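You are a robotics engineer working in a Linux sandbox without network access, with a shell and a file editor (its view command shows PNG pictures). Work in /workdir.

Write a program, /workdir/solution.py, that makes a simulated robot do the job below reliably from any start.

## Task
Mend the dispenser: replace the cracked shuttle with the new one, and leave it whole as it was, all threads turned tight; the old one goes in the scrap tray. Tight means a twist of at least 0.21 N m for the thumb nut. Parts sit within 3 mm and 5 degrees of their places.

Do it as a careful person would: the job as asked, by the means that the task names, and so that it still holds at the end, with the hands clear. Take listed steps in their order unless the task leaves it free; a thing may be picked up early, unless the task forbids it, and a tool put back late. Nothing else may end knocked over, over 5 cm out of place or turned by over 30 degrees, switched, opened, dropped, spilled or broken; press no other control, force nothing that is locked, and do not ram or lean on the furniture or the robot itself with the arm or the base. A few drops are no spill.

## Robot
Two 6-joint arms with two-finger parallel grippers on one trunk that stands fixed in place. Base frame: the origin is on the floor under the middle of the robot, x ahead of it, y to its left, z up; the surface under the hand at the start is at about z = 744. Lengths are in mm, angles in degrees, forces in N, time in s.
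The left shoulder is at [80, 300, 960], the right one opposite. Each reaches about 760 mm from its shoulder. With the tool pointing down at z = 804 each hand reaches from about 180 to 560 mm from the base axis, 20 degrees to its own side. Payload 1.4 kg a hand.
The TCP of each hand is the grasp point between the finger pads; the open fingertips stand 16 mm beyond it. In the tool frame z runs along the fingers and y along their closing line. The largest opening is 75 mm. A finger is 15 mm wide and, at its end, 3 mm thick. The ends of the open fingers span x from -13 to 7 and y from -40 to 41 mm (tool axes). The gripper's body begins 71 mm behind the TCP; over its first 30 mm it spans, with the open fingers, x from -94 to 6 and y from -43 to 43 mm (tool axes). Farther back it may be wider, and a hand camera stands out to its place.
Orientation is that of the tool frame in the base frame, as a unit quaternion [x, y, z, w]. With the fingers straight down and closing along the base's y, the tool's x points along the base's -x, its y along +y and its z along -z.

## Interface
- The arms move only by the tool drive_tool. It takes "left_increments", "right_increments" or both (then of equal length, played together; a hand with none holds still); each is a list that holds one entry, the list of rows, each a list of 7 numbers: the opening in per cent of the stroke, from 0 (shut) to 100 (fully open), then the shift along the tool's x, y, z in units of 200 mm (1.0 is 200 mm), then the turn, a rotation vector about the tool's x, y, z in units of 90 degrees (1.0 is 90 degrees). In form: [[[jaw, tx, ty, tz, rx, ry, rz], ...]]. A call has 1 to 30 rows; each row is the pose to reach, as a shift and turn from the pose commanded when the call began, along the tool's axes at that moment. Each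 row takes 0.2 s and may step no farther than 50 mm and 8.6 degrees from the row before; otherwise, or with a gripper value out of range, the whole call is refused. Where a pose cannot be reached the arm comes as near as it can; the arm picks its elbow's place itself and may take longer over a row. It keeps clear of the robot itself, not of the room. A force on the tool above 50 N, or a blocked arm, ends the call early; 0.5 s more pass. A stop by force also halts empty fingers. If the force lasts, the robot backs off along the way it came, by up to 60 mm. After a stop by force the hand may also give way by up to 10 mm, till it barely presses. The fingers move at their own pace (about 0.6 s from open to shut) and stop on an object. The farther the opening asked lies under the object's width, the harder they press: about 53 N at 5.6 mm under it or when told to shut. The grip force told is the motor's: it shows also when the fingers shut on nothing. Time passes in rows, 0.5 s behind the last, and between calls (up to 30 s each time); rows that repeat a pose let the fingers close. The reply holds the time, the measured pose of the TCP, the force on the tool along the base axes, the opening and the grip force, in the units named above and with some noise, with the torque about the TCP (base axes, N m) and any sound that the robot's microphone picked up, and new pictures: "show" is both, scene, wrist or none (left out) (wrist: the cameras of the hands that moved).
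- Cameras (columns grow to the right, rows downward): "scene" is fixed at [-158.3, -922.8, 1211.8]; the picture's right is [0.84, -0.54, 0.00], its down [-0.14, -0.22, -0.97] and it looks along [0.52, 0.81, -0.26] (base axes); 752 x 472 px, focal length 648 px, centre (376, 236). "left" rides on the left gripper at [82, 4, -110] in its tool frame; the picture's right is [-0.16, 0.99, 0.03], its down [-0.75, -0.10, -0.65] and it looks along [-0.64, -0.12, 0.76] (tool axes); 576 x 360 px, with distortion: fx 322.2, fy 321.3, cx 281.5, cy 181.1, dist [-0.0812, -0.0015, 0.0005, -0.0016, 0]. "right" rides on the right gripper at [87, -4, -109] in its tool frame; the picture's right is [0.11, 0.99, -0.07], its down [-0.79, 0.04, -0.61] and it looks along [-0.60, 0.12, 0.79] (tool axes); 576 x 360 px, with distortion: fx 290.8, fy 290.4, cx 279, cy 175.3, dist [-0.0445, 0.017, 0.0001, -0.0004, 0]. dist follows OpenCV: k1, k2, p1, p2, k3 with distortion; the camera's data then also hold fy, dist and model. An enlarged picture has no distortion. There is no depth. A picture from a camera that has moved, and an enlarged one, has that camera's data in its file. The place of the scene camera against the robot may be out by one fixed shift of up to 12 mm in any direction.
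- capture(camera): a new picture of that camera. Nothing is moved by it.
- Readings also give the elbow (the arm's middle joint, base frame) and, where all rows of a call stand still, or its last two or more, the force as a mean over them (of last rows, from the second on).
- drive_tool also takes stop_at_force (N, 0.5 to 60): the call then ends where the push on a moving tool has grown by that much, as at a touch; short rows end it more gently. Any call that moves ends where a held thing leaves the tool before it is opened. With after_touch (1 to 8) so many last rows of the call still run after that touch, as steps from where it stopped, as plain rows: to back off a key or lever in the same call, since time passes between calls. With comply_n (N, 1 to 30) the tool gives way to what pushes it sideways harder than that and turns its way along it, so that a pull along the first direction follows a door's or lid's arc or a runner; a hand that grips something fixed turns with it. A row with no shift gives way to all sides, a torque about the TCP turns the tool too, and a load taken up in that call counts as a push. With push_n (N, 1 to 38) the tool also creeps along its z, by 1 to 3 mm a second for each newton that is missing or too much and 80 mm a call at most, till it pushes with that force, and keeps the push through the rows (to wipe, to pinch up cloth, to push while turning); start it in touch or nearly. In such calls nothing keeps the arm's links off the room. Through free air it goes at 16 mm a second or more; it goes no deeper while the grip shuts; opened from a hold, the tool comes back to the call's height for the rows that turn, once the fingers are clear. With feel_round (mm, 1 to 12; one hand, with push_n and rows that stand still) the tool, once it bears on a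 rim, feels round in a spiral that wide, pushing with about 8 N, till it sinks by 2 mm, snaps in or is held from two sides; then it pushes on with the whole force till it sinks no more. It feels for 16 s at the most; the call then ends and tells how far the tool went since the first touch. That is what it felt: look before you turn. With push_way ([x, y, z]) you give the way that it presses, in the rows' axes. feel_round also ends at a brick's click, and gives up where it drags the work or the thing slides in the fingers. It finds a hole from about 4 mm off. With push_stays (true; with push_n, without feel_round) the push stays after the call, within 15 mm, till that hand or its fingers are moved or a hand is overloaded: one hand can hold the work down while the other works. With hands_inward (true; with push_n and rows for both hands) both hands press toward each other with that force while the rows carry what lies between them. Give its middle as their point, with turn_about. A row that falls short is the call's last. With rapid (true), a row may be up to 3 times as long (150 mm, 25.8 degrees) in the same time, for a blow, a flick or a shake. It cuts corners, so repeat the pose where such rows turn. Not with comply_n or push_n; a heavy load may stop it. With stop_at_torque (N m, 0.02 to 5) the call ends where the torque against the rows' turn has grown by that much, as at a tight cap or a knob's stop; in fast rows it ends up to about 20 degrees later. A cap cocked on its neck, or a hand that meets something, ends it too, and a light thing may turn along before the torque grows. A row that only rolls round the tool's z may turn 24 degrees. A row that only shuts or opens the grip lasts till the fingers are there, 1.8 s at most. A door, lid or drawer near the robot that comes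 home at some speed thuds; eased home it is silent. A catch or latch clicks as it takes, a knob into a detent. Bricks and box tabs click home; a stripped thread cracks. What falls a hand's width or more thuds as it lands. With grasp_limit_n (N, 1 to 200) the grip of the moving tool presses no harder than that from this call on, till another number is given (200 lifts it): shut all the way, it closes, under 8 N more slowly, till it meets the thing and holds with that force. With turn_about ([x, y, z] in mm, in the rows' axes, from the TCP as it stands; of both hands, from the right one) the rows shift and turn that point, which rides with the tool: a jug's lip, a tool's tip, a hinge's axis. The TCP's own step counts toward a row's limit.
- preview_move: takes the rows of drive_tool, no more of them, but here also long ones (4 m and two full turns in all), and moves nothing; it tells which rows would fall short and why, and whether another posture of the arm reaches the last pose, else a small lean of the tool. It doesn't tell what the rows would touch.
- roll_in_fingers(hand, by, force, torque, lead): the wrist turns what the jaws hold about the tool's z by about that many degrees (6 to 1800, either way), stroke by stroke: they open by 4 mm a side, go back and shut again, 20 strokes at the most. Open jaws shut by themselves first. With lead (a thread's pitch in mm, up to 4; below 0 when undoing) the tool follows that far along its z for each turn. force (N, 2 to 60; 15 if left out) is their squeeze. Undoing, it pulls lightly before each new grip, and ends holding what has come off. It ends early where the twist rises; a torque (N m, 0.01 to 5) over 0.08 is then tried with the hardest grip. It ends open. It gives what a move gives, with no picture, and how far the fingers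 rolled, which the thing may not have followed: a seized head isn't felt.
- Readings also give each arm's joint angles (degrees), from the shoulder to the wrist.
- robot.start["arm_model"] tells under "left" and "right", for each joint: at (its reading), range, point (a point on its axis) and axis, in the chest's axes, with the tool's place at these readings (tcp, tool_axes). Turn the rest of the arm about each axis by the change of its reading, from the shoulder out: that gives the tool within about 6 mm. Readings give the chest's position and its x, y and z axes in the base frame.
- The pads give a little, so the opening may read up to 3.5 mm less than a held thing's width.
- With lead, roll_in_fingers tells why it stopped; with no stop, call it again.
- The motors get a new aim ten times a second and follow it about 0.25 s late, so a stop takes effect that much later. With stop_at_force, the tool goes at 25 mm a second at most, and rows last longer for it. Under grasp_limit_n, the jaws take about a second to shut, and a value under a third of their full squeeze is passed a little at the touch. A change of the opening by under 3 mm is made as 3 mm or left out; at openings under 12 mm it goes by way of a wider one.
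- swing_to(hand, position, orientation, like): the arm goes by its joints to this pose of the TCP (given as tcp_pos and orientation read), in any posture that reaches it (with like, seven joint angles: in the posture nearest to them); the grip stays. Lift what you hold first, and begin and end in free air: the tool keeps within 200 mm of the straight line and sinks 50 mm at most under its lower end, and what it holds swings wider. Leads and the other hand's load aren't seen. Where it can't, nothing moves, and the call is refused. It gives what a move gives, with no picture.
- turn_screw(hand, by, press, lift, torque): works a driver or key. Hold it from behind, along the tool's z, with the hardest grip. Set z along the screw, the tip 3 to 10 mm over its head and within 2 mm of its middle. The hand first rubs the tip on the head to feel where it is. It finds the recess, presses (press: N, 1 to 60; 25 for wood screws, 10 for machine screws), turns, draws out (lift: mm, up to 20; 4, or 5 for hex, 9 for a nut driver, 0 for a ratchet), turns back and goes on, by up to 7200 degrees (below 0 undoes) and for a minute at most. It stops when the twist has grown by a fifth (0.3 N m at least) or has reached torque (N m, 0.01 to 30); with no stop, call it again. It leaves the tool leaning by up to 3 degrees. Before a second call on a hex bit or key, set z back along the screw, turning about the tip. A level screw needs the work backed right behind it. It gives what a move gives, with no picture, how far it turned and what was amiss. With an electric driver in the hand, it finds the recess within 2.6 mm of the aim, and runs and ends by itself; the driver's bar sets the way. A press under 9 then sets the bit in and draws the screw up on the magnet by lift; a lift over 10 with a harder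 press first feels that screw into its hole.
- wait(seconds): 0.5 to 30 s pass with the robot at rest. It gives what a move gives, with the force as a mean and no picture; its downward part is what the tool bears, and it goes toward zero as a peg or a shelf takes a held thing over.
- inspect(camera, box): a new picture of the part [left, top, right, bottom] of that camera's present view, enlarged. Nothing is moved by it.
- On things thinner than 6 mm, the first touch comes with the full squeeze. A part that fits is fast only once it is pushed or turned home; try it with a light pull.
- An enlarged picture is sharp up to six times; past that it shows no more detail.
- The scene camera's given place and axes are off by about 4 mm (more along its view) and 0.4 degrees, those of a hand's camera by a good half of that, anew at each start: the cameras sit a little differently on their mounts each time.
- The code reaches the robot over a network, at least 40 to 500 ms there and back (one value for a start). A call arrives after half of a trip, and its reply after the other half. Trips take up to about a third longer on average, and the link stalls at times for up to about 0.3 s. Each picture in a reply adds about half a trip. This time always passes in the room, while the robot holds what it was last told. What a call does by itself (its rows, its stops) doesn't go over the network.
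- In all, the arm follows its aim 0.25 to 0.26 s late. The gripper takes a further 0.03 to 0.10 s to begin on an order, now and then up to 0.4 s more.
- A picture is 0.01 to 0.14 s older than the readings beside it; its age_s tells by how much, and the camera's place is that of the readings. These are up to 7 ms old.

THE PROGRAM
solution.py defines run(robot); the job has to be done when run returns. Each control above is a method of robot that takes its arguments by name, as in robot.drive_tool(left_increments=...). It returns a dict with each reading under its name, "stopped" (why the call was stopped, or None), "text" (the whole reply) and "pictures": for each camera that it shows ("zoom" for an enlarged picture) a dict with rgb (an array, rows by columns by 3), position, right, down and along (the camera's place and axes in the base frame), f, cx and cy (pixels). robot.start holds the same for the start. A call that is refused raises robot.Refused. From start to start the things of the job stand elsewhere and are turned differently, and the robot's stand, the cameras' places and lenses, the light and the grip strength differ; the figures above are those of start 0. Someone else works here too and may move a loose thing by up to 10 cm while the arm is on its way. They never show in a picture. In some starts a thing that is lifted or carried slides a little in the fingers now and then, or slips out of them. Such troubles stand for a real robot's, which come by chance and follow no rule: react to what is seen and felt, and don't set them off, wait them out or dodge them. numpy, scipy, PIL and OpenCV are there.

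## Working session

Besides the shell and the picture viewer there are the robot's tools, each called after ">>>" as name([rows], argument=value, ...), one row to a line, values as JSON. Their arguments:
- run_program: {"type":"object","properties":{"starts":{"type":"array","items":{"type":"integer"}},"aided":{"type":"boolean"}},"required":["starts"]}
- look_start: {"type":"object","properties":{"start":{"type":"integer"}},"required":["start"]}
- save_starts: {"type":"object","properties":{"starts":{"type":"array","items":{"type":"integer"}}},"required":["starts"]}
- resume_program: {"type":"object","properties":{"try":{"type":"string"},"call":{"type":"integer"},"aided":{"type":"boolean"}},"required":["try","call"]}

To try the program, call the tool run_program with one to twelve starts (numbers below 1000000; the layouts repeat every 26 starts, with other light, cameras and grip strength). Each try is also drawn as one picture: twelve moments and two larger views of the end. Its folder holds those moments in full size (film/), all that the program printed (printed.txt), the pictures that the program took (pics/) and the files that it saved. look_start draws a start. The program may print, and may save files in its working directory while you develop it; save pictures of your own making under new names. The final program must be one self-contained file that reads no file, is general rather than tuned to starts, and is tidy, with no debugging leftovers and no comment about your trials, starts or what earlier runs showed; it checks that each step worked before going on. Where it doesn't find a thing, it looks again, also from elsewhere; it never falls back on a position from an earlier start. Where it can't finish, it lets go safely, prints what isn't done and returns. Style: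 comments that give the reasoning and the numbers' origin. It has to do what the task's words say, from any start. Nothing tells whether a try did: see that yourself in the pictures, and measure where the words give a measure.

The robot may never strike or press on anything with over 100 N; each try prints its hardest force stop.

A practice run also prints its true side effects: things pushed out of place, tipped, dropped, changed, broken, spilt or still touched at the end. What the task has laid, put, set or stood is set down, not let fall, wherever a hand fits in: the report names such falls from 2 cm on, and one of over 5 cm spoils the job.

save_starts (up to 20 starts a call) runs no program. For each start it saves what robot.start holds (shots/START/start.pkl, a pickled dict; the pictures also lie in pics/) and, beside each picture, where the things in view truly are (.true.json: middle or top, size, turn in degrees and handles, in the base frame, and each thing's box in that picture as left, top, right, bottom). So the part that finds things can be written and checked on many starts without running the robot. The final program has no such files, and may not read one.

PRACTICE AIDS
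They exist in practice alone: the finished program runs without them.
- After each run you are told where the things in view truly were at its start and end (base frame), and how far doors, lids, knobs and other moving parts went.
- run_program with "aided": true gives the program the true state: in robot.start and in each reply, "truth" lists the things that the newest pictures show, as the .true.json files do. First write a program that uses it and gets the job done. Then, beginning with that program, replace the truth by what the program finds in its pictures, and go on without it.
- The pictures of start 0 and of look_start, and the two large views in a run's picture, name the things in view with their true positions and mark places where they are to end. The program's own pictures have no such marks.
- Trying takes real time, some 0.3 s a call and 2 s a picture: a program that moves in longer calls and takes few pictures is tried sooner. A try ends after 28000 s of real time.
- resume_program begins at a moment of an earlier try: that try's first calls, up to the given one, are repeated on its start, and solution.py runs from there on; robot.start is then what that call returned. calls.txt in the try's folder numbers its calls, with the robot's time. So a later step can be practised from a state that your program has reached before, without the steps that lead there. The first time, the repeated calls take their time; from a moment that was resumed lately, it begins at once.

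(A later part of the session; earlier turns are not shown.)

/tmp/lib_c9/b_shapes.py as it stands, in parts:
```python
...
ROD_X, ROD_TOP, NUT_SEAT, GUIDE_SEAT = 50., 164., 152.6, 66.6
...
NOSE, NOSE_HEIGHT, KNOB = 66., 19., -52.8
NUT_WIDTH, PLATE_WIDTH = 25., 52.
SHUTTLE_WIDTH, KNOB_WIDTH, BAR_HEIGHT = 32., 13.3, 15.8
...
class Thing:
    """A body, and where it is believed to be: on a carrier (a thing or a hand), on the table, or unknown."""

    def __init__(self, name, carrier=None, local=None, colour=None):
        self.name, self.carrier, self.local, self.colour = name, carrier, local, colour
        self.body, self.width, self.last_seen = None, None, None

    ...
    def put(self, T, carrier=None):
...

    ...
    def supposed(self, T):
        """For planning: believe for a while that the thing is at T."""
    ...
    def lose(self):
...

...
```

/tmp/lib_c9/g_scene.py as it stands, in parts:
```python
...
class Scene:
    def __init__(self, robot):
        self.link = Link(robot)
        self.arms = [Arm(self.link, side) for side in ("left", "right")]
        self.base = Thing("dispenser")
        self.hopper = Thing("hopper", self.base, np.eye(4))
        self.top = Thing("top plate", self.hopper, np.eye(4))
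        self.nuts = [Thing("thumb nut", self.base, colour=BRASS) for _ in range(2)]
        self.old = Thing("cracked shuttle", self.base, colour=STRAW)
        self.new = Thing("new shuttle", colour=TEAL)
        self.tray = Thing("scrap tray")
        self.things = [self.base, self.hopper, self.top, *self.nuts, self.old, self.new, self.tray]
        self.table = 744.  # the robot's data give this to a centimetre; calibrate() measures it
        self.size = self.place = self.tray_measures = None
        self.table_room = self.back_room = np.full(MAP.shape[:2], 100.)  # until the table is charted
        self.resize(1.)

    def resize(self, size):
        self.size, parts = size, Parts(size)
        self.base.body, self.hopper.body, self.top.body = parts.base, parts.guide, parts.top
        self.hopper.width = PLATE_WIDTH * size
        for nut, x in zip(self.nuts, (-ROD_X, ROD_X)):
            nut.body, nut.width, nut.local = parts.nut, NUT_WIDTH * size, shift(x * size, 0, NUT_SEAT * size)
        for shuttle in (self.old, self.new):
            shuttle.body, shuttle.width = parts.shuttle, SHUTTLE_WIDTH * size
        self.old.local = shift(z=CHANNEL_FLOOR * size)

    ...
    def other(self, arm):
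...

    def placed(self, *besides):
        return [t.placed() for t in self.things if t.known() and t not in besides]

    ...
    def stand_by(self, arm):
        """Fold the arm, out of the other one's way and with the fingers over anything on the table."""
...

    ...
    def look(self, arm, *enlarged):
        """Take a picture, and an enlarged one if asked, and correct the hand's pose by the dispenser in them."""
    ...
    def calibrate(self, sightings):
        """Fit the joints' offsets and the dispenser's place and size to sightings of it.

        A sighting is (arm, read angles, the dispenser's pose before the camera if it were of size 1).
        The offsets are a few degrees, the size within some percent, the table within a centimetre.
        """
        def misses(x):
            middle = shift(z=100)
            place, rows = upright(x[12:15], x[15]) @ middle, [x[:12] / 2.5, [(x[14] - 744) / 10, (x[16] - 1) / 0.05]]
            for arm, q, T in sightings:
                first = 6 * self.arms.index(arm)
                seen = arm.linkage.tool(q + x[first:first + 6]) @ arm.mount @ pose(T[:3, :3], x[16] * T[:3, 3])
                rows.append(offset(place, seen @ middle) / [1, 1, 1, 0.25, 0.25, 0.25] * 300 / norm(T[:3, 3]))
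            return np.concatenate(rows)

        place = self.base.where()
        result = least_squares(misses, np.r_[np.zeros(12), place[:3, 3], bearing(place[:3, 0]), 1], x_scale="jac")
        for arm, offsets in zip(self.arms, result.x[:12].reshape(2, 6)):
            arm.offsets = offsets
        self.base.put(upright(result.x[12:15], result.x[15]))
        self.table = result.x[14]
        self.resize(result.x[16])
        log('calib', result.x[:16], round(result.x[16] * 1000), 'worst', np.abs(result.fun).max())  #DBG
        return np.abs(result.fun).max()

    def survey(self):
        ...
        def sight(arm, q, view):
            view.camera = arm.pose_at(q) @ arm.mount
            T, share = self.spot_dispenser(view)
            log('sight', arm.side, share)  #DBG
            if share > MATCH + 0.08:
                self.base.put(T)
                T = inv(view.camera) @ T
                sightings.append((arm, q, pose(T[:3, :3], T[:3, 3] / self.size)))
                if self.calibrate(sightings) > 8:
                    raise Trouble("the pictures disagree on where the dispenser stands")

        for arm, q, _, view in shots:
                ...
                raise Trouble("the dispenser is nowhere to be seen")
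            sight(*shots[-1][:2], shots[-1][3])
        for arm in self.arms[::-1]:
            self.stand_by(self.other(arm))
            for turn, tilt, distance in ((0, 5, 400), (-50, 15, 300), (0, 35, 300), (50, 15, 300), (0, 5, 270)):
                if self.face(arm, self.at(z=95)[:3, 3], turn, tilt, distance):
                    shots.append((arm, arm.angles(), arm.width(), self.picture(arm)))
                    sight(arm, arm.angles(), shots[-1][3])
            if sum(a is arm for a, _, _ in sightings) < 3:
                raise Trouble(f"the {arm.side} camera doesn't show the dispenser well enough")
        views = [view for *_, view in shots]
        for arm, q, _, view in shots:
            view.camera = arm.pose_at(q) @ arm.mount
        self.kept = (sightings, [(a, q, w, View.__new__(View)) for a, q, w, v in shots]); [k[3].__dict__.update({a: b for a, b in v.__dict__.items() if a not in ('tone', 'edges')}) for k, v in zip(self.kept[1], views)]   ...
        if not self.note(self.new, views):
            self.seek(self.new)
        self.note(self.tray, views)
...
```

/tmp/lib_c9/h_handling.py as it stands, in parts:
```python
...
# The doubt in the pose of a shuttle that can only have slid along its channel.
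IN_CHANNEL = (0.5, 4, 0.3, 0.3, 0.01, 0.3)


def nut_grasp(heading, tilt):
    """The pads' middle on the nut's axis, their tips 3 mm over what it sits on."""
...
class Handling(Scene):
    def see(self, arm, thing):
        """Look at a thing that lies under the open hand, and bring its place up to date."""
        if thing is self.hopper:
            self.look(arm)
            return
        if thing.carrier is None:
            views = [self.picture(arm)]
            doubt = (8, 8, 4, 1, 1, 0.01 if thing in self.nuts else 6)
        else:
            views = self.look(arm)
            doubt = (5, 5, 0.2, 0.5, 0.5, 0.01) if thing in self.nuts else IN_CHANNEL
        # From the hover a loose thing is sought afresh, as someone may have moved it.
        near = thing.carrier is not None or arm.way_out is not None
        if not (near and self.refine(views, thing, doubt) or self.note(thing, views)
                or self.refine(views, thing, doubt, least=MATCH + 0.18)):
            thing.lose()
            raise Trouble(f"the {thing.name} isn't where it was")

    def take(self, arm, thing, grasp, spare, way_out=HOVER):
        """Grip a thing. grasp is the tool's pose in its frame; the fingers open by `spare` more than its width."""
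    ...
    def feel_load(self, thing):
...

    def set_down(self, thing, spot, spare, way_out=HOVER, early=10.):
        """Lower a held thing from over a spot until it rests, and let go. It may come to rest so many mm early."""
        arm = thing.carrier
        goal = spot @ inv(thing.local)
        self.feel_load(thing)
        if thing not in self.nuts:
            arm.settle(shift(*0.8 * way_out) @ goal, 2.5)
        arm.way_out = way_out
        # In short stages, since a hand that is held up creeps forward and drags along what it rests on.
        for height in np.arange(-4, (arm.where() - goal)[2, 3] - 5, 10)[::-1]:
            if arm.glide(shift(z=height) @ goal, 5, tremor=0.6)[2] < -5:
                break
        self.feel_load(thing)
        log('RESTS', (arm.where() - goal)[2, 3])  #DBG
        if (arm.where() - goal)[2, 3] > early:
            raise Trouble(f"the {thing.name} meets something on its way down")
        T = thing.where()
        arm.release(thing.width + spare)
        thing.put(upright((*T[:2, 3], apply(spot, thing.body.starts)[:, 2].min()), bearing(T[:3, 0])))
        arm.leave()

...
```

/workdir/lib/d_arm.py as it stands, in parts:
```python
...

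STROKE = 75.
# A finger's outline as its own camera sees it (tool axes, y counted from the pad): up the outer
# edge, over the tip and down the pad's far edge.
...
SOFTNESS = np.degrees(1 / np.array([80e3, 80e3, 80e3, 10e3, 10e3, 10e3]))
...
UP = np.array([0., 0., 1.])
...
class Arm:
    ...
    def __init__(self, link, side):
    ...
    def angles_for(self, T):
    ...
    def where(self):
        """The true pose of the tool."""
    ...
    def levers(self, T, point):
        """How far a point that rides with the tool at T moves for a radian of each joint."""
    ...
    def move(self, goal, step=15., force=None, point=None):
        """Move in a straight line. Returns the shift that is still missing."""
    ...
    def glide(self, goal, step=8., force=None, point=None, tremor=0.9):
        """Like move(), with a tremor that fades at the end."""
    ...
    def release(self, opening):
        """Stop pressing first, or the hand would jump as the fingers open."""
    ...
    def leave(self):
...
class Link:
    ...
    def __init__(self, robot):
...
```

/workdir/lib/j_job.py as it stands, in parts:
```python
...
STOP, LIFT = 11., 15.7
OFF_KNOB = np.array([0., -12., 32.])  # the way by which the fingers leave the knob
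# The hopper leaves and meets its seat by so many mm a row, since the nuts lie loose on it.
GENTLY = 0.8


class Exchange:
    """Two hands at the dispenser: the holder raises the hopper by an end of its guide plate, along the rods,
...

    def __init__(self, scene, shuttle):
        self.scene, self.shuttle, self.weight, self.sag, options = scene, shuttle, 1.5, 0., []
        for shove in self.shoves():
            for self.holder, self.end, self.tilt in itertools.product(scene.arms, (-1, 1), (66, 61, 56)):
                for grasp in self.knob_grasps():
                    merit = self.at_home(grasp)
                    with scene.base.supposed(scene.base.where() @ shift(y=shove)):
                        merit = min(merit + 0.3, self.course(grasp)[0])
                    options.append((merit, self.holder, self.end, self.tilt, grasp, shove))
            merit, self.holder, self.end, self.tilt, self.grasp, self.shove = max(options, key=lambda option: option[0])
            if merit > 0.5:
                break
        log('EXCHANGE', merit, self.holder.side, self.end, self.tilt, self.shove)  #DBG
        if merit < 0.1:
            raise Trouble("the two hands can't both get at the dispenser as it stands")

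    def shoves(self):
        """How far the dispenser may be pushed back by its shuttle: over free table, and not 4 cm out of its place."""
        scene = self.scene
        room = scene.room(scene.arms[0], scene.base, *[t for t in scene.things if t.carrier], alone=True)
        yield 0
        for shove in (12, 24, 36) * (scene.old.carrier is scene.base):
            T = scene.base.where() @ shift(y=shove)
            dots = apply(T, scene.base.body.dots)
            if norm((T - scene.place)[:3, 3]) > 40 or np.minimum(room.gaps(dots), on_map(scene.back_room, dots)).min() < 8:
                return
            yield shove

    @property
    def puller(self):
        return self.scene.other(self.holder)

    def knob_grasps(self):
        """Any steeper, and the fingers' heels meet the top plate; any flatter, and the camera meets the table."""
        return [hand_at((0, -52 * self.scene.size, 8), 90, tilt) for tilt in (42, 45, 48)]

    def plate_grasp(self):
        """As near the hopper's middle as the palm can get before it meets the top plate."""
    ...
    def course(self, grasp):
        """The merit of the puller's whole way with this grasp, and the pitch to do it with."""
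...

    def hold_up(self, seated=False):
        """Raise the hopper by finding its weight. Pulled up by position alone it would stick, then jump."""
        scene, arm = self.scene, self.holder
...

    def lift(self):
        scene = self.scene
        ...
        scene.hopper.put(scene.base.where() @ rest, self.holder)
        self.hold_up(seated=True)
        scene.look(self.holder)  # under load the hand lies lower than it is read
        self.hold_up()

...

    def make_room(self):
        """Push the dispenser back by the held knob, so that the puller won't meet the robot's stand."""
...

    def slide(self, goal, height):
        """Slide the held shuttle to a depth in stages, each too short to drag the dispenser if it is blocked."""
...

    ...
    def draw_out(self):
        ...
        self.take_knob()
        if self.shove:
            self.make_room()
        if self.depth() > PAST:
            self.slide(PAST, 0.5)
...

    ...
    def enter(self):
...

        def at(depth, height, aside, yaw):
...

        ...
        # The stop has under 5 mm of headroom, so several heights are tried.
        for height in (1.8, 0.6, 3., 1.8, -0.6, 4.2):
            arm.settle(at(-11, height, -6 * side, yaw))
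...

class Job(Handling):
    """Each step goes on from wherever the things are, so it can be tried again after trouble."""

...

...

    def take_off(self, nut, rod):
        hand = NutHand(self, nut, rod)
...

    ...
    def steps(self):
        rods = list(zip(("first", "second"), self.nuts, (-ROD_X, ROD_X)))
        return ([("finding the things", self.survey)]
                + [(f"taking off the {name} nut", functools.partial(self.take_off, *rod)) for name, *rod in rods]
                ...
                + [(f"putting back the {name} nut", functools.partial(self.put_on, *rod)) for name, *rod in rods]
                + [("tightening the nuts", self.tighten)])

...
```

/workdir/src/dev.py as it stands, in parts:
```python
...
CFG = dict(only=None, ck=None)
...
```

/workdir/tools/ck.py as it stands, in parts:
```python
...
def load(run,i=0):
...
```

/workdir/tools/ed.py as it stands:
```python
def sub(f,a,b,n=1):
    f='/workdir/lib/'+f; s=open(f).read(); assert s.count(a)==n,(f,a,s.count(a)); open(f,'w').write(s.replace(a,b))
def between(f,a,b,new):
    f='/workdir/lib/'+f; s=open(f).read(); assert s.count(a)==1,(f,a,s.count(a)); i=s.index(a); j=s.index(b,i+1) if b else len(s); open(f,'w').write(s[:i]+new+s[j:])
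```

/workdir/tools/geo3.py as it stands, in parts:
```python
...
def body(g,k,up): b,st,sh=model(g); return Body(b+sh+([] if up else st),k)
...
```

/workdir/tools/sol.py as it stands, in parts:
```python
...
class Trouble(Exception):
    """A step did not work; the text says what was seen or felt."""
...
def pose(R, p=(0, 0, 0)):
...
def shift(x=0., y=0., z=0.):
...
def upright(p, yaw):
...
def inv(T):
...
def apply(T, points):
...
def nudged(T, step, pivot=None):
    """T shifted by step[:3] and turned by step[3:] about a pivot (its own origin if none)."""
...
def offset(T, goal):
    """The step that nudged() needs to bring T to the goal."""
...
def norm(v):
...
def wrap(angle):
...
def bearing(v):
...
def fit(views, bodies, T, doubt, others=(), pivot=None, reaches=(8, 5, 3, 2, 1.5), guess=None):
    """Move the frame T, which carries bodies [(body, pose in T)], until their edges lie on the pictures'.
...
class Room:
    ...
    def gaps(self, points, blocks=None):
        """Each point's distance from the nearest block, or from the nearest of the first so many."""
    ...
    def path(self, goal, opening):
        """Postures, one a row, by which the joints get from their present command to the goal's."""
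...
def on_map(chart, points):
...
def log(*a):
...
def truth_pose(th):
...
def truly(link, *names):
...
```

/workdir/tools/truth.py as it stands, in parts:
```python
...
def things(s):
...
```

```bash
cd /workdir && for d in runs/032*; do echo "${d##*start} S: $(grep -h SEATED $d/log.txt | awk '{printf "%s ",$2}') L: $(grep -h LOWERED $d/log.txt | awk '{printf "%s ",$2}') nLIFT $(grep -c 'LIFT' $d/log.txt) NOSE $(grep -c NOSE $d/log.txt) SIDE $(grep -h SIDE $d/log.txt | awk '{printf "%s ",$2}') HOME $(grep -h HOME $d/log.txt | awk '{printf "%s ",$2}') PECK $(grep -c PECK $d/log.txt) WRING $(grep -c WRING $d/log.txt) X $(grep -h EXCH $d/log.txt | awk '{printf "%s ",$2}') $(grep RSS $d/log.txt)"; done
```

```text
141 S: 13.78 13.15  L: -1.91 -2.89  nLIFT 19 NOSE 1 SIDE 0.97 0.86  HOME -0.86  PECK 2 WRING 11 X 1.0 1.0      RSS 246 cpu 68.13
142 S: 11.67 11.4  L: -1.65 -1.12  nLIFT 20 NOSE 1 SIDE 0.95 0.86  HOME 1.57  PECK 2 WRING 13 X 0.34 0.36      RSS 239 cpu 63.7
143 S: 7.99 7.71  L: 1.15 0.55  nLIFT 26 NOSE 1 SIDE 0.83 0.74  HOME -0.25  PECK 3 WRING 10 X 1.0 1.0 1.0      RSS 254 cpu 98.13
144 S: 13.54 13.13  L: -0.43 -0.27  nLIFT 28 NOSE 1 SIDE 0.96 0.86  HOME 2.13  PECK 2 WRING 12 X 0.75 0.76      RSS 239 cpu 79.23
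145 S: 6.0 4.96  L: 0.15 -0.05  nLIFT 17 NOSE 3 SIDE 0.99 0.8 0.76 0.75  HOME -0.21  PECK 2 WRING 7 X 0.59 0.44      RSS 244 cpu 57.18
146 S: 10.78 10.91  L: 0.03 0.87  nLIFT 12 NOSE 1 SIDE 0.96 0.81  HOME 2.27  PECK 2 WRING 10 X 1.0 1.0      RSS 243 cpu 63.17
147 S: 12.78 13.26  L: -1.09 0.22  nLIFT 19 NOSE 3 SIDE 0.91 0.81 0.8 0.79  HOME 0.37  PECK 2 WRING 7 X 0.73 0.71      RSS 244 cpu 71.77
148 S: 11.48 11.78  L: 1.11 2.02  nLIFT 15 NOSE 1 SIDE 0.87 0.77  HOME 1.72  PECK 2 WRING 11 X 0.95 0.96      RSS 244 cpu 61.21
149 S: 8.9 8.3  L: -0.1 0.09  nLIFT 10 NOSE 1 SIDE 0.87 0.78  HOME 1.49  PECK 2 WRING 15 X 1.0 1.0 1.0      RSS 244 cpu 59.9
150 S: 9.88 10.75  L: 0.22 0.47  nLIFT 14 NOSE 1 SIDE 0.96 0.76  HOME 1.4  PECK 2 WRING 12 X 1.0 1.0      RSS 242 cpu 62.67
151 S: 10.23 9.95  L: 0.22 0.85  nLIFT 15 NOSE 1 SIDE 0.92 0.81  HOME 2.25  PECK 2 WRING 6 X 1.0 1.0      RSS 243 cpu 71.1
152 S: 11.96 12.25  L: -0.28 0.18  nLIFT 16 NOSE 1 SIDE 0.9 0.8  HOME -0.02  PECK 2 WRING 13 X 0.93 0.88      RSS 243 cpu 64.06
```

```bash
cd /workdir && cat > /tmp/t4.py <<'E'
import sys; sys.path.insert(0,'/workdir/tools')
from ck import *
for d in sorted(glob.glob('/workdir/runs/032*'))+sorted(glob.glob('/workdir/runs/023*'))[:5]:
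    rec=pickle.load(open(d+'/rec.pkl','rb')); th=[]
    for x in rec[:40]: th+=[t for t in x[2].get('truth',[]) if 'centre' in t]
    T,k=truth_pose(th); j=load(d+'/ck_0.pkl'); B=j.base.where()
    print(d[-12:],T[:3,3],round(bearing(T[:3,0]),1),round(k,3),'err',(B-T)[:3,3],round(wrap(bearing(B[:3,0])-bearing(T[:3,0])),1),round(j.size-k,3))
E
python3 /tmp/t4.py
```

```text
032_start141 [518. 180. 744.] -110.0 1.049 err [11.55  0.08 -3.9 ] -0.4 -0.0
032_start142 [410. 290. 734.] -101.0 0.944 err [-14.72   6.82  -0.61] 0.8 -0.007
032_start143 [468.  61. 750.] -35.0 1.012 err [-6.35  6.66 -5.4 ] 1.4 0.004
032_start144 [458. 234. 741.] -174.0 1.02 err [-12.71   7.53  -1.58] 1.2 -0.007
032_start145 [409. 119. 748.] -54.0 0.951 err [13.13 -3.48 -3.49] -0.3 -0.001
032_start146 [527. 198. 736.] -61.0 1.007 err [-7.53 17.11 -4.58] 1.8 -0.007
032_start147 [440.  76. 736.] -106.0 1.07 err [-3.96 -0.74 -2.94] 0.3 -0.001
032_start148 [530. 226. 743.] -165.0 0.932 err [ 0.44  1.36 -5.43] 0.4 -0.006
032_start149 [536. 146. 746.] -85.0 0.963 err [ 1.44 -4.06 -5.24] -1.1 -0.001
032_start150 [535. 122. 738.] -93.0 0.976 err [ 7.51 -3.23 -3.04] 0.2 -0.002
032_start151 [490. 221. 750.] -62.0 1.037 err [-7.53  2.99 -5.48] 0.0 -0.001
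032_start152 [517. 138. 746.] -101.0 0.976 err [ 5.39 -9.17 -3.24] -1.1 -0.004
023_start108 [471. 188. 735.] -77.0 1.036 err [ 1.82  2.94 -2.58] 0.6 -0.002
023_start111 [537. 144. 738.] -91.0 1.055 err [-5.02  1.53 -4.11] -0.2 -0.002Traceback (most recent call last):
  File "/tmp/t4.py", line 4, in <module>
    rec=pickle.load(open(d+'/rec.pkl','rb')); th=[]
                    ~~~~^^^^^^^^^^^^^^^^^^^
FileNotFoundError: [Errno 2] No such file or directory: '/workdir/runs/023_start116/rec.pkl'
```

```bash
cd /workdir && cat runs/0{2[0-4],32}*/log.txt | grep "sight" | awk '{printf "%.2f\n", int($3*20)/20}' | sort | uniq -c | tr '\n' ';'; echo; for d in runs/0{2[0-4],32}*; do grep -h calib $d/log.txt | tail -1 | awk '{printf "%s ", $NF}'; done; echo; for n in 145 147; do grep -h "NOSE\|ENTER\|SIDE\|GAP" runs/032_start$n/log.txt | cut -c1-100; done
```

```text
     61 0.00;      1 0.25;      1 0.30;      1 0.35;      1 0.45;      2 0.50;      4 0.60;      5 0.65;     30 0.70;     94 0.75;    187 0.80;    312 0.85;    145 0.90;      1 0.95;
3.57 6.26 2.44 2.91 2.09 2.39 1.86 1.79 1.98 2.35 2.58 2.3 2.81 2.21 1.79 2.02 1.36 2.37 1.7 2.15 2.45 2.59 2.27 2.22 3.21 1.94 4.32 2.0 2.16 2.12 2.08 2.94 1.61 1.9 2.71 2.12 1.93 2.72 2.31 2.12 2.31 2.42 1.63 2.26 2.24 4.22 1.87 5.63 1.95 2.09 1.79 2.17 1.62 2.46 2.57 2.05 2.36 2.31 2.74 1.99 
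    GAP True 0.34
    SIDE 0.99 [ 0.   -1.37 -2.38  1.63  0.   -0.  ]
    GAP True -0.12
    SIDE 0.8 [ 0.   -5.08  1.25 -1.34  0.   -0.  ]
    NOSE 10 [-5.96 -6.26  0.59]
    ENTER 1.8 2 [-6.51 -4.23 -0.18]
    GAP True 0.1
    SIDE 0.76 [ 0.   -1.21 -0.53  0.35  0.   -0.  ]
    NOSE 10 [-5.62 -6.23 -0.6 ]
    ENTER 0.6 2 [-4.87 -5.03 -0.53]
    GAP True 0.22
    SIDE 0.75 [ 0.02  6.32  0.25 -0.42  0.   -0.02]
    NOSE 10 [-5.75 -7.35  1.56]
    ENTER 3.0 2 [-5.04  0.81  2.51]
    ENTER 3.0 5 [2.59 2.36 2.36]
    ENTER 3.0 12 [1.01 9.56 3.53]
    ENTER 3.0 20 [-0.35 18.13  4.93]
    GAP True 0.06
    SIDE 0.91 [-0.01  0.94 -0.11  0.39 -0.01  0.01]
    GAP True 0.3
    SIDE 0.81 [-0.03 -0.28 -1.1   1.38 -0.03  0.01]
    NOSE 10 [-6.51 -7.91 -0.86]
    ENTER 1.8 2 [-6.12  1.14  1.98]
    ENTER 1.8 5 [1.38 3.25 1.32]
    ENTER 1.8 12 [-0.82  6.17 -1.91]
    GAP True 0.34
    SIDE 0.8 [-0.01 -1.42  0.56 -0.51 -0.02  0.01]
    NOSE 10 [-5.46 -7.81 -1.93]
    ENTER 0.6 2 [-5.68  1.09  0.41]
    ENTER 0.6 5 [ 1.91  2.47 -0.86]
    ENTER 0.6 12 [ 0.12  4.8  -4.75]
    GAP True 0.37
    SIDE 0.79 [-0.03  1.64 -0.87  0.28 -0.03  0.01]
    NOSE 10 [-6.41 -8.67  0.05]
    ENTER 3.0 2 [-6.61  1.28  3.93]
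    ENTER 3.0 5 [0.93 2.5  3.13]
    ENTER 3.0 12 [-0.37 10.61  4.78]
    ENTER 3.0 20 [-1.03 18.62  7.66]grep: runs/021_start108/log.txt: No such file or directory
```

```bash
cd /workdir && for d in runs/032*; do echo "${d##*start} $(grep -h 'NOSE\|ENTER' $d/log.txt | tail -5 | sed 's/ *ENTER [0-9.]* / /; s/ *NOSE//' | tr -s ' ' | tr '\n' ' ')"; done
```

```text
141  10 [-5.24 -8.03 0.76]  2 [-5.36 1.81 1.31]  5 [1.34 3.65 0.57]  12 [ 0.46 11.56 0.67]  20 [ 0.03 20.14 1.28] 
142  -10 [ 5.71 -5.75 0.24]  2 [5.64 1.45 2.24]  5 [-2.06 3.39 2.65]  12 [-0.34 9.76 5.68]  20 [ 0.78 17.08 7.67] 
143  10 [-5.69 -7.22 1.58]  2 [-6.05 1.41 1.42]  5 [0.22 3.42 0.71]  12 [-0.64 10.78 0.08]  20 [-0.61 19.51 1.24] 
144  10 [-6.29 -8.25 0.63]  2 [-4.71 1.13 -0.78]  5 [1.73 1.5 0.39]  12 [ 0.93 10.39 2.13]  20 [ 0.4 19.72 2. ] 
145  10 [-5.75 -7.35 1.56]  2 [-5.04 0.81 2.51]  5 [2.59 2.36 2.36]  12 [1.01 9.56 3.53]  20 [-0.35 18.13 4.93] 
146  10 [-5.62 -8.08 1.61]  2 [-6.02 1.37 2.34]  5 [0.83 3.71 1.62]  12 [ 0.42 11.5 2.22]  20 [-0.12 19.51 2.22] 
147  10 [-6.41 -8.67 0.05]  2 [-6.61 1.28 3.93]  5 [0.93 2.5 3.13]  12 [-0.37 10.61 4.78]  20 [-1.03 18.62 7.66] 
148  10 [-6.19 -7.37 -0.05]  2 [-6.01 0.89 0.21]  5 [-0.69 2.45 2.18]  12 [-0.47 8.91 2.13]  20 [-1.27 17.45 2.63] 
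149  10 [-7.2 -7.62 1.88]  2 [-5.95 1.32 1.37]  5 [2.74 2.99 0.04]  12 [ 1.18 11. 1.53]  20 [ 0.84 19.85 2.7 ] 
150  10 [-5.36 -7.33 2.07]  2 [-5.25 1. 1.88]  5 [3.11 3.92 1.34]  12 [ 2.22 10.68 3.45]  20 [ 1.24 20.16 3.35] 
151  10 [-5.88 -8.28 1.93]  2 [-6.11 1.16 1.74]  5 [-0.57 2.48 0.01]  12 [-1.28 12.01 1.91]  20 [-2.04 20.5 1.7 ] 
152  10 [-5.84 -7.49 1.57]  2 [-6.8 1.54 1.09]  5 [0.29 2.05 0.83]  12 [0.71 9.84 0.52]  20 [-1.71 17.75 0.74] 
```

```bash
cd /workdir && for d in runs/032*; do echo "${d##*start} $(grep -h 'SEATED\|LIFT' $d/log.txt | head -9 | awk '{ if ($1=="SEATED") printf "S%s ",$2; else {printf "%s/%s ",$2,$3; s=$4}} END{print "soft",s}')"; done; cat runs/0{2[0-4],32}*/log.txt | grep -io "sound[^|]*\|heard[^|]*" | sort | uniq -c
```

```text
141 S13.78 1.5/13.04 2.29/12.34 3.05/10.39 3.68/7.36 4.13/5.58 4.47/4.23 4.72/2.93 4.9/1.23 soft 12.31
142 S11.67 1.5/10.41 2.1/6.43 2.47/5.28 2.77/3.51 2.97/2.38 3.11/1.75 3.21/0.89 3.26/0.01 soft 13.03
143 S7.99 1.5/4.74 1.86/4.61 2.21/3.26 2.46/3.09 2.69/1.89 2.83/1.59 2.96/1.3 3.05/0.46 soft 9.89
144 S13.54 1.5/13.57 2.55/12.07 3.49/7.12 4.04/3.13 4.28/-0.23 4.28/-1.03 4.2/-1.0 4.12/-0.56 soft 9.7
145 S6.0 1.5/4.6 2.02/2.34 2.28/1.31 2.42/1.82 2.63/2.5 2.91/0.66 2.91/1.23 3.05/1.11 soft 6.63
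146 S10.78 1.5/10.28 2.82/5.72 3.56/2.76 3.92/-0.18 3.92/1.39 4.09/0.4 S10.91 1.5/9.33 soft 5.76
147 S12.78 1.5/10.9 2.44/8.29 3.15/6.2 3.68/4.54 4.07/3.09 4.33/1.79 4.49/0.64 4.49/1.66 soft 8.79
148 S11.48 1.5/10.63 2.19/8.37 2.73/2.88 2.92/-0.6 2.92/2.08 3.05/-0.17 S11.78 1.5/11.12 soft 11.63
149 S8.9 1.5/7.61 2.42/2.65 2.74/1.09 2.87/0.3 2.87/0.02 S8.3 1.5/8.05 2.47/3.2 soft 6.24
150 S9.88 1.5/7.06 2.34/6.32 3.09/2.57 3.39/-0.18 3.39/-2.12 3.14/-2.62 2.83/2.19 3.09/1.14 soft 6.35
151 S10.23 1.5/8.69 2.71/5.25 3.44/2.85 3.84/1.46 4.05/0.89 4.17/0.36 4.17/1.17 4.33/0.47 soft 5.39
152 S11.96 1.5/10.68 2.3/6.62 2.79/5.3 3.19/2.33 3.37/1.11 3.45/-0.07 3.45/-1.62 3.33/-1.49 soft 9.88
      4 heard: thud
      2 heard: thud, thud
      2 heard: thud, thud 
      1 heard: thud, thud, thud
```

```bash
cd /workdir && rm -rf /tmp/lib_c10a; cp -r lib /tmp/lib_c10a && cat > /tmp/e2.py <<'E'
import sys; sys.path.insert(0,'/workdir/tools')
from ed import *
# survey: drop stray sightings
sub('g_scene.py','''        A sighting is (arm, read angles, the dispenser's pose before the camera if it were of size 1).
''','''        A sighting is (share, arm, read angles, the dispenser's pose before the camera if it were of size 1).
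''')
sub('g_scene.py','''        The offsets are a few degrees, the size within some percent, the table within a centimetre.
''','''        The offsets are a few degrees, the size within some percent, the table within a centimetre.
        Returns the worst miss, as a multiple of the usual one.
''')
sub('g_scene.py','for arm, q, T in sightings:','for _, arm, q, T in sightings:')
sub('g_scene.py','''                sightings.append((arm, q, pose(T[:3, :3], T[:3, 3] / self.size)))
                if self.calibrate(sightings) > 8:
                    raise Trouble("the pictures disagree on where the dispenser stands")
''','''                sightings.append((share, arm, q, pose(T[:3, :3], T[:3, 3] / self.size)))
                sightings.sort(key=lambda sighting: -sighting[0])
                # Where they disagree, the poorest is taken for a stray fit.
                while self.calibrate(sightings) > (8 if sightings[-1][0] > 0.7 else 4) and len(sightings) > 1:
                    sightings.pop()
''')
sub('g_scene.py','if sum(a is arm for a, _, _ in sightings) < 3:','if sum(sighting[1] is arm for sighting in sightings) < 3:')
# the dispenser as a thing to take
sub('b_shapes.py','NUT_WIDTH, PLATE_WIDTH = 25., 52.','NUT_WIDTH, PLATE_WIDTH, PEG_WIDTH = 25., 52., 17.6  # the peg stands in the middle of the top plate')
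sub('b_shapes.py','''    def __init__(self, name, carrier=None, local=None, colour=None):
        self.name, self.carrier, self.local, self.colour = name, carrier, local, colour
''','''    def __init__(self, name, carrier=None, local=None, colour=None, weight=0.):
        self.name, self.carrier, self.local, self.colour, self.weight = name, carrier, local, colour, weight
''')
sub('g_scene.py','''        self.base = Thing("dispenser")
        self.hopper = Thing("hopper", self.base, np.eye(4))
''','''        self.base = Thing("dispenser", weight=4.)  # the weights (N) are low guesses, raised in lifting
        self.hopper = Thing("hopper", self.base, np.eye(4), weight=2.)
''')
sub('g_scene.py','        self.hopper.width = PLATE_WIDTH * size\n','        self.base.width, self.hopper.width = PEG_WIDTH * size, PLATE_WIDTH * size\n')
sub('h_handling.py','        if thing is self.hopper:\n','        if thing in (self.base, self.hopper):\n')
sub('h_handling.py','''                if thing.carrier is None:
                    thing.lose()''','''                if thing.carrier is None and thing is not self.base:
                    thing.lose()''')
sub('h_handling.py','''IN_CHANNEL = (0.5, 4, 0.3, 0.3, 0.01, 0.3)
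''','''IN_CHANNEL = (0.5, 4, 0.3, 0.3, 0.01, 0.3)
# The hopper leaves and meets its seat by so many mm a row, since the nuts lie loose on it.
GENTLY = 0.8
''')
sub('j_job.py','''# The hopper leaves and meets its seat by so many mm a row, since the nuts lie loose on it.
GENTLY = 0.8
''','')
sub('h_handling.py','''    def set_down(self, thing''','''    def bear(self, thing, T, tolerance):
        """Hold a heavy thing up at T by finding its weight. Pulled up by position alone it would stick, then jump."""
        arm, goal, point = thing.carrier, T @ inv(thing.local), apply(T, GUIDE_SEAT * self.size * UP)
        softness, miss = np.radians(SOFTNESS) @ arm.levers(goal, point)[:, 2] ** 2, (T - thing.where())[2, 3]
        for _ in range(14):
            if miss > 8:
                arm.move(goal, GENTLY, thing.weight * UP, point)
            else:
                arm.glide(goal, 5, thing.weight * UP, point, 0.8)
            self.feel_load(thing)
            miss = (T - thing.where())[2, 3]
            log('LIFT', thing.weight, miss, softness)  #DBG
            if abs(miss) < tolerance:
                return
            thing.weight = min(thing.weight + 0.75 * miss / softness, PAYLOAD)
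        if abs(miss) > 3 * tolerance:
            raise Trouble(f"the {thing.name} doesn't rise as it should")

    def set_down(self, thing''')
sub('d_arm.py','STROKE = 75.\n','STROKE, PAYLOAD = 75., 13.7  # mm and N, from the robot\'s data\n')
between('j_job.py','    def __init__(self, scene, shuttle):','    @property\n    def puller','''    def __init__(self, scene, shuttle):
        self.scene, self.shuttle, self.sag, options = scene, shuttle, 0., []
        for self.holder, self.end, self.tilt in itertools.product(scene.arms, (-1, 1), (66, 61, 56)):
            options += [(self.course(grasp)[0], self.holder, self.end, self.tilt, grasp) for grasp in self.knob_grasps()]
        self.ease, self.holder, self.end, self.tilt, self.grasp = max(options, key=lambda option: option[0])
        log('EXCHANGE', self.ease, self.holder.side, self.end, self.tilt, 0)  #DBG
        if self.ease < 0.1:
            raise Trouble("the two hands can't both get at the dispenser as it stands")

''')
between('j_job.py','    def hold_up(self','    def lift(self):','''    def hold_up(self):
        self.scene.bear(self.scene.hopper, self.scene.at(z=LIFT + self.sag), 0.7)

''')
sub('j_job.py','self.hold_up(seated=True)','self.hold_up()')
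between('j_job.py','    def make_room(self):','    def slide(self','')
sub('j_job.py','''        if self.shove:
            self.make_room()
''','')
sub('j_job.py','(1.8, 0.6, 3., 1.8, -0.6, 4.2)','(2.2, 3.4, 1., 2.2, 4.6, -0.2)')
sub('j_job.py','''    def take_off(self, nut, rod):''','''    def stand_at(self, place):
        """Lift the whole dispenser just off the table by its peg, and stand it at a place. The nuts have to be on."""
        base, start, options = self.base, self.base.where(), []
        for arm in self.arms:
            rooms = []
            for T in (start, place):
                with base.supposed(T):
                    rooms.append((self.room(arm, self.top, alone=True), T))
            for tilt, heading in itertools.product((25, 33, 41), range(0, 360, 10)):
                grasp = shift(z=NUT_SEAT * self.size) @ nut_grasp(heading, tilt)
                merit = min(room.merit([shift(z=z) @ T @ grasp for z in (0, 28)], base.width + 14) for room, T in rooms)
                # Of equal grasps, that is best which loads the wrist in the arm's own plane.
                options.append((min(merit, 1) - (tilt + abs(arm.angles_for(start @ grasp)[4])) / 200, arm, grasp))
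        merit, arm, grasp = max(options, key=lambda option: option[0])
        log('STAND', merit, arm.side, offset(start, place))  #DBG
        if merit < 0:
            raise Trouble("neither arm can move the dispenser")
        self.stand_by(self.other(arm))
        self.take(arm, base, grasp, 14, 28 * UP)
        try:
            for T in (base.where(), place):
                self.bear(base, shift(z=7) @ T, 2)
            arm.glide(place @ inv(base.local), 2, 0.7 * base.weight * UP)
            arm.move(place @ inv(base.local), 5)
        finally:
            base.put(upright((*apply(base.where(), NUT_SEAT * self.size * UP)[:2], self.table), bearing(base.where()[:3, 0])))
            arm.release(base.width + 14)
        arm.leave()
        self.look(arm)
        log('STOOD', offset(base.where(), place))  #DBG

    def make_room(self):
        """If the hands can hardly both get at the dispenser as it stands, move it, and no farther than need be."""
        start, room = self.base.where(), self.room(self.arms[0], self.base, *self.mounted(), alone=True)

        def spare(T):
            """It is to leave room for fingers round other things. A corner may jut past the table that was seen."""
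            dots = apply(T, self.base.body.dots)
            return min(room.gaps(dots).min() - 30, on_map(self.back_room, dots).min() - 15,
                       on_map(self.table_room, dots).min() + 15)

        def ease(T):
            with self.base.supposed(T), contextlib.suppress(Trouble):
                return min(Exchange(self, self.old).ease, 0.9)
            return -1.

        def cost(step):
            return 0.2 * any(step) + norm(step[:2]) / 300 + abs(step[2]) / 200

        best = -1., None
        for step in sorted(itertools.product(range(-60, 61, 20), range(-60, 61, 20), range(-45, 46, 15)), key=cost):
            T = nudged(start, np.r_[step[:2], 0, 0, 0, step[2]])
            if 0.9 - cost(step) > best[0] and spare(T) >= min(spare(start), 0):
                best = max(best, (ease(T) - cost(step), T), key=lambda option: option[0])
        if best[1] is None:
            raise Trouble("there is no place nearby where both hands can get at the dispenser")
        if norm(offset(start, best[1])) > 1:
            self.stand_at(best[1])

    def put_back(self):
        """The dispenser may end 50 mm and 30 degrees out of its place; it is left well within that."""
        for _ in range(4):
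            step = offset(self.base.where(), self.place)
            if norm(step[:3]) / 50 + abs(step[5]) / 30 < 0.7:
                return
            self.stand_at(self.place)
        raise Trouble("the dispenser doesn't come back to its place")

    def take_off(self, nut, rod):''')
sub('j_job.py','''[("finding the things", self.survey)]''','''[("finding the things", self.survey), ("making room for the hands", self.make_room)]''')
sub('j_job.py','''[("tightening the nuts", self.tighten)])''','''[("tightening the nuts", self.tighten), ("putting the dispenser back", self.put_back)])''')
sub('j_job.py','*[t for t in scene.things if t.carrier], alone=True)','*scene.mounted(), alone=True)')
sub('g_scene.py','''    def placed(self, *besides):''','''    def mounted(self):
        return [t for t in self.things if t.carrier]

    def placed(self, *besides):''')
E
python3 /tmp/e2.py && python3 tools/build.py mod && cat > /tmp/t3.py <<'E'
import sys,time; sys.path.insert(0,'/workdir/tools')
from ck import *
j=load('024_start139',0); M=[]
sol.log=lambda *a: None
for a in j.arms: a.offsets=np.zeros(6); a.residue=np.zeros(6)
j.new.lose(); j.tray.lose(); j.table_room=j.back_room=j.back_room*0+100
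Job.stand_at=lambda s,T:(M.append(offset(s.base.where(),T)),s.base.put(T))
for r,b in [(440,8),(440,22),(440,37),(510,37),(545,30),(580,8),(580,22),(580,30),(580,37)][int(sys.argv[1])::2]:
    out=[]
    for yaw in (0,-20,-60,-90,-120,-150,-180):
        T=upright((r*math.cos(math.radians(b)),r*math.sin(math.radians(b)),740),yaw); j.base.put(T); j.place=T; j.table=740; M.clear(); t0=time.time()
        try: j.make_room(); out.append(f"{Exchange(j,j.old).ease:.2f}"+(f"({M[0][0]:.0f},{M[0][1]:.0f},{M[0][5]:.0f};{time.time()-t0:.0f}s)" if M else ''))
        except Trouble: out.append('none')
    print(r,b,*out,flush=True)
E
(timeout 560 python3 /tmp/t3.py 0 & timeout 560 python3 /tmp/t3.py 1; wait)
```

```text
440 8 1.00 1.00 1.00(0,0,15;1s) 0.91(20,0,-30;12s) 0.91(20,0,0;1s) 1.00 1.00
440 22 0.89(20,0,0;0s) 0.89(40,-20,0;2s) 1.00(20,0,15;3s) 0.97(0,0,-45;11s) 0.97(0,0,-15;1s) 1.00 0.88(20,-20,0;1s)
510 37 1.00(0,0,-30;1s) 1.00(0,0,-15;1s) 1.00(20,0,15;2s) 1.00(0,0,-45;6s) 1.00(0,0,-15;1s) 0.80 0.91(0,-20,30;2s)
580 8 0.90(-20,0,0;0s) 1.00 1.00 1.00 1.00 1.00 0.67
580 30 0.92(0,-20,-30;3s) 1.00(-20,-20,0;1s) 0.99(0,-40,0;1s) 1.00(0,0,-15;0s) 1.00 0.98 0.98(0,0,30;1s)
440 37 0.89(40,40,-30;4s) 1.00(40,20,-15;2s) 0.89(60,0,15;9s) 0.91(20,20,-45;14s) 0.91(20,20,-15;3s) 0.96(40,0,0;1s) 0.96(40,0,30;2s)
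545 30 0.89(0,0,-15;1s) 1.00 0.80 0.91(20,0,-15;2s) 1.00 1.00 0.91(0,-20,15;1s)
580 22 1.00(-20,0,-15;1s) 0.96 1.00 1.00(-20,0,0;0s) 1.00 1.00 1.00(0,0,15;1s)
580 37 1.00(-20,-40,-30;6s) 0.87(-20,-40,0;2s) 1.00(-40,-40,15;4s) 1.00(-20,0,-30;2s) 0.66 1.00(0,-40,0;1s) 1.00(0,-40,30;4s)
```

```bash
cd /workdir && cat > /tmp/e3.py <<'E'
import sys; sys.path.insert(0,'/workdir/tools')
from ed import *
between('j_job.py','        def cost(step):','    def take_off(self','''        places = [nudged(start, np.r_[x, y, 0, 0, 0, turn]) for x in range(-60, 61, 20) for y in range(-60, 61, 20)
                  for turn in range(-45, 46, 15)]
        best = -1., None
        for T in sorted(places, key=lambda place: astray(start, place)):
            cost = 0.3 * (astray(start, T) > 0.1) + 0.18 * astray(start, T)
            if 0.85 - cost > best[0] and spare(T) > min(spare(start) - 1, 0):
                best = max(best, (min(ease(T), 0.85) - cost, T), key=lambda option: option[0])
        if best[1] is None:
            raise Trouble("there is no place nearby where both hands can get at the dispenser")
        if astray(start, best[1]) > 0.1:
            self.stand_at(best[1])

    def put_back(self):
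        for _ in range(4):
            if astray(self.base.where(), self.place) < 0.7:
                return
            self.stand_at(self.place)
        raise Trouble("the dispenser doesn't come back to its place")

''')
sub('j_job.py','return min(Exchange(self, self.old).ease, 0.9)','return Exchange(self, self.old).ease')
sub('j_job.py','''class Job(Handling):''','''def astray(T, place):
    """How far a pose is from a place, in parts of what the task allows: 50 mm or 30 degrees."""
    step = offset(T, place)
    return norm(step[:3]) / 50 + norm(step[3:]) / 30


class Job(Handling):''')
E
python3 /tmp/e3.py && cat > /tmp/cfg3.py <<'E'
CFG['only']=[0,1,9]
def _mr(self):
    start, room = self.base.where(), self.room(self.arms[0], self.base, *self.mounted(), alone=True)
    rng=np.random.default_rng(int(start[0,3]*100))
    while True:
        T=nudged(start,np.r_[rng.uniform(-50,50,2),0,0,0,rng.uniform(-45,45)]); dots=apply(T,self.base.body.dots)
        if astray(start,T)>0.9 and min(room.gaps(dots).min()-15,on_map(self.back_room,dots).min()-15,on_map(self.table_room,dots).min()+15)>0 and T[0,3]<560: break
    truly(self.link,'dispenser base'); self.stand_at(T); truly(self.link,'dispenser base')
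Job.make_room=_mr
E
python3 tools/build.py dev src/dev.py /tmp/cfg3.py
```

```text
(no output)
```

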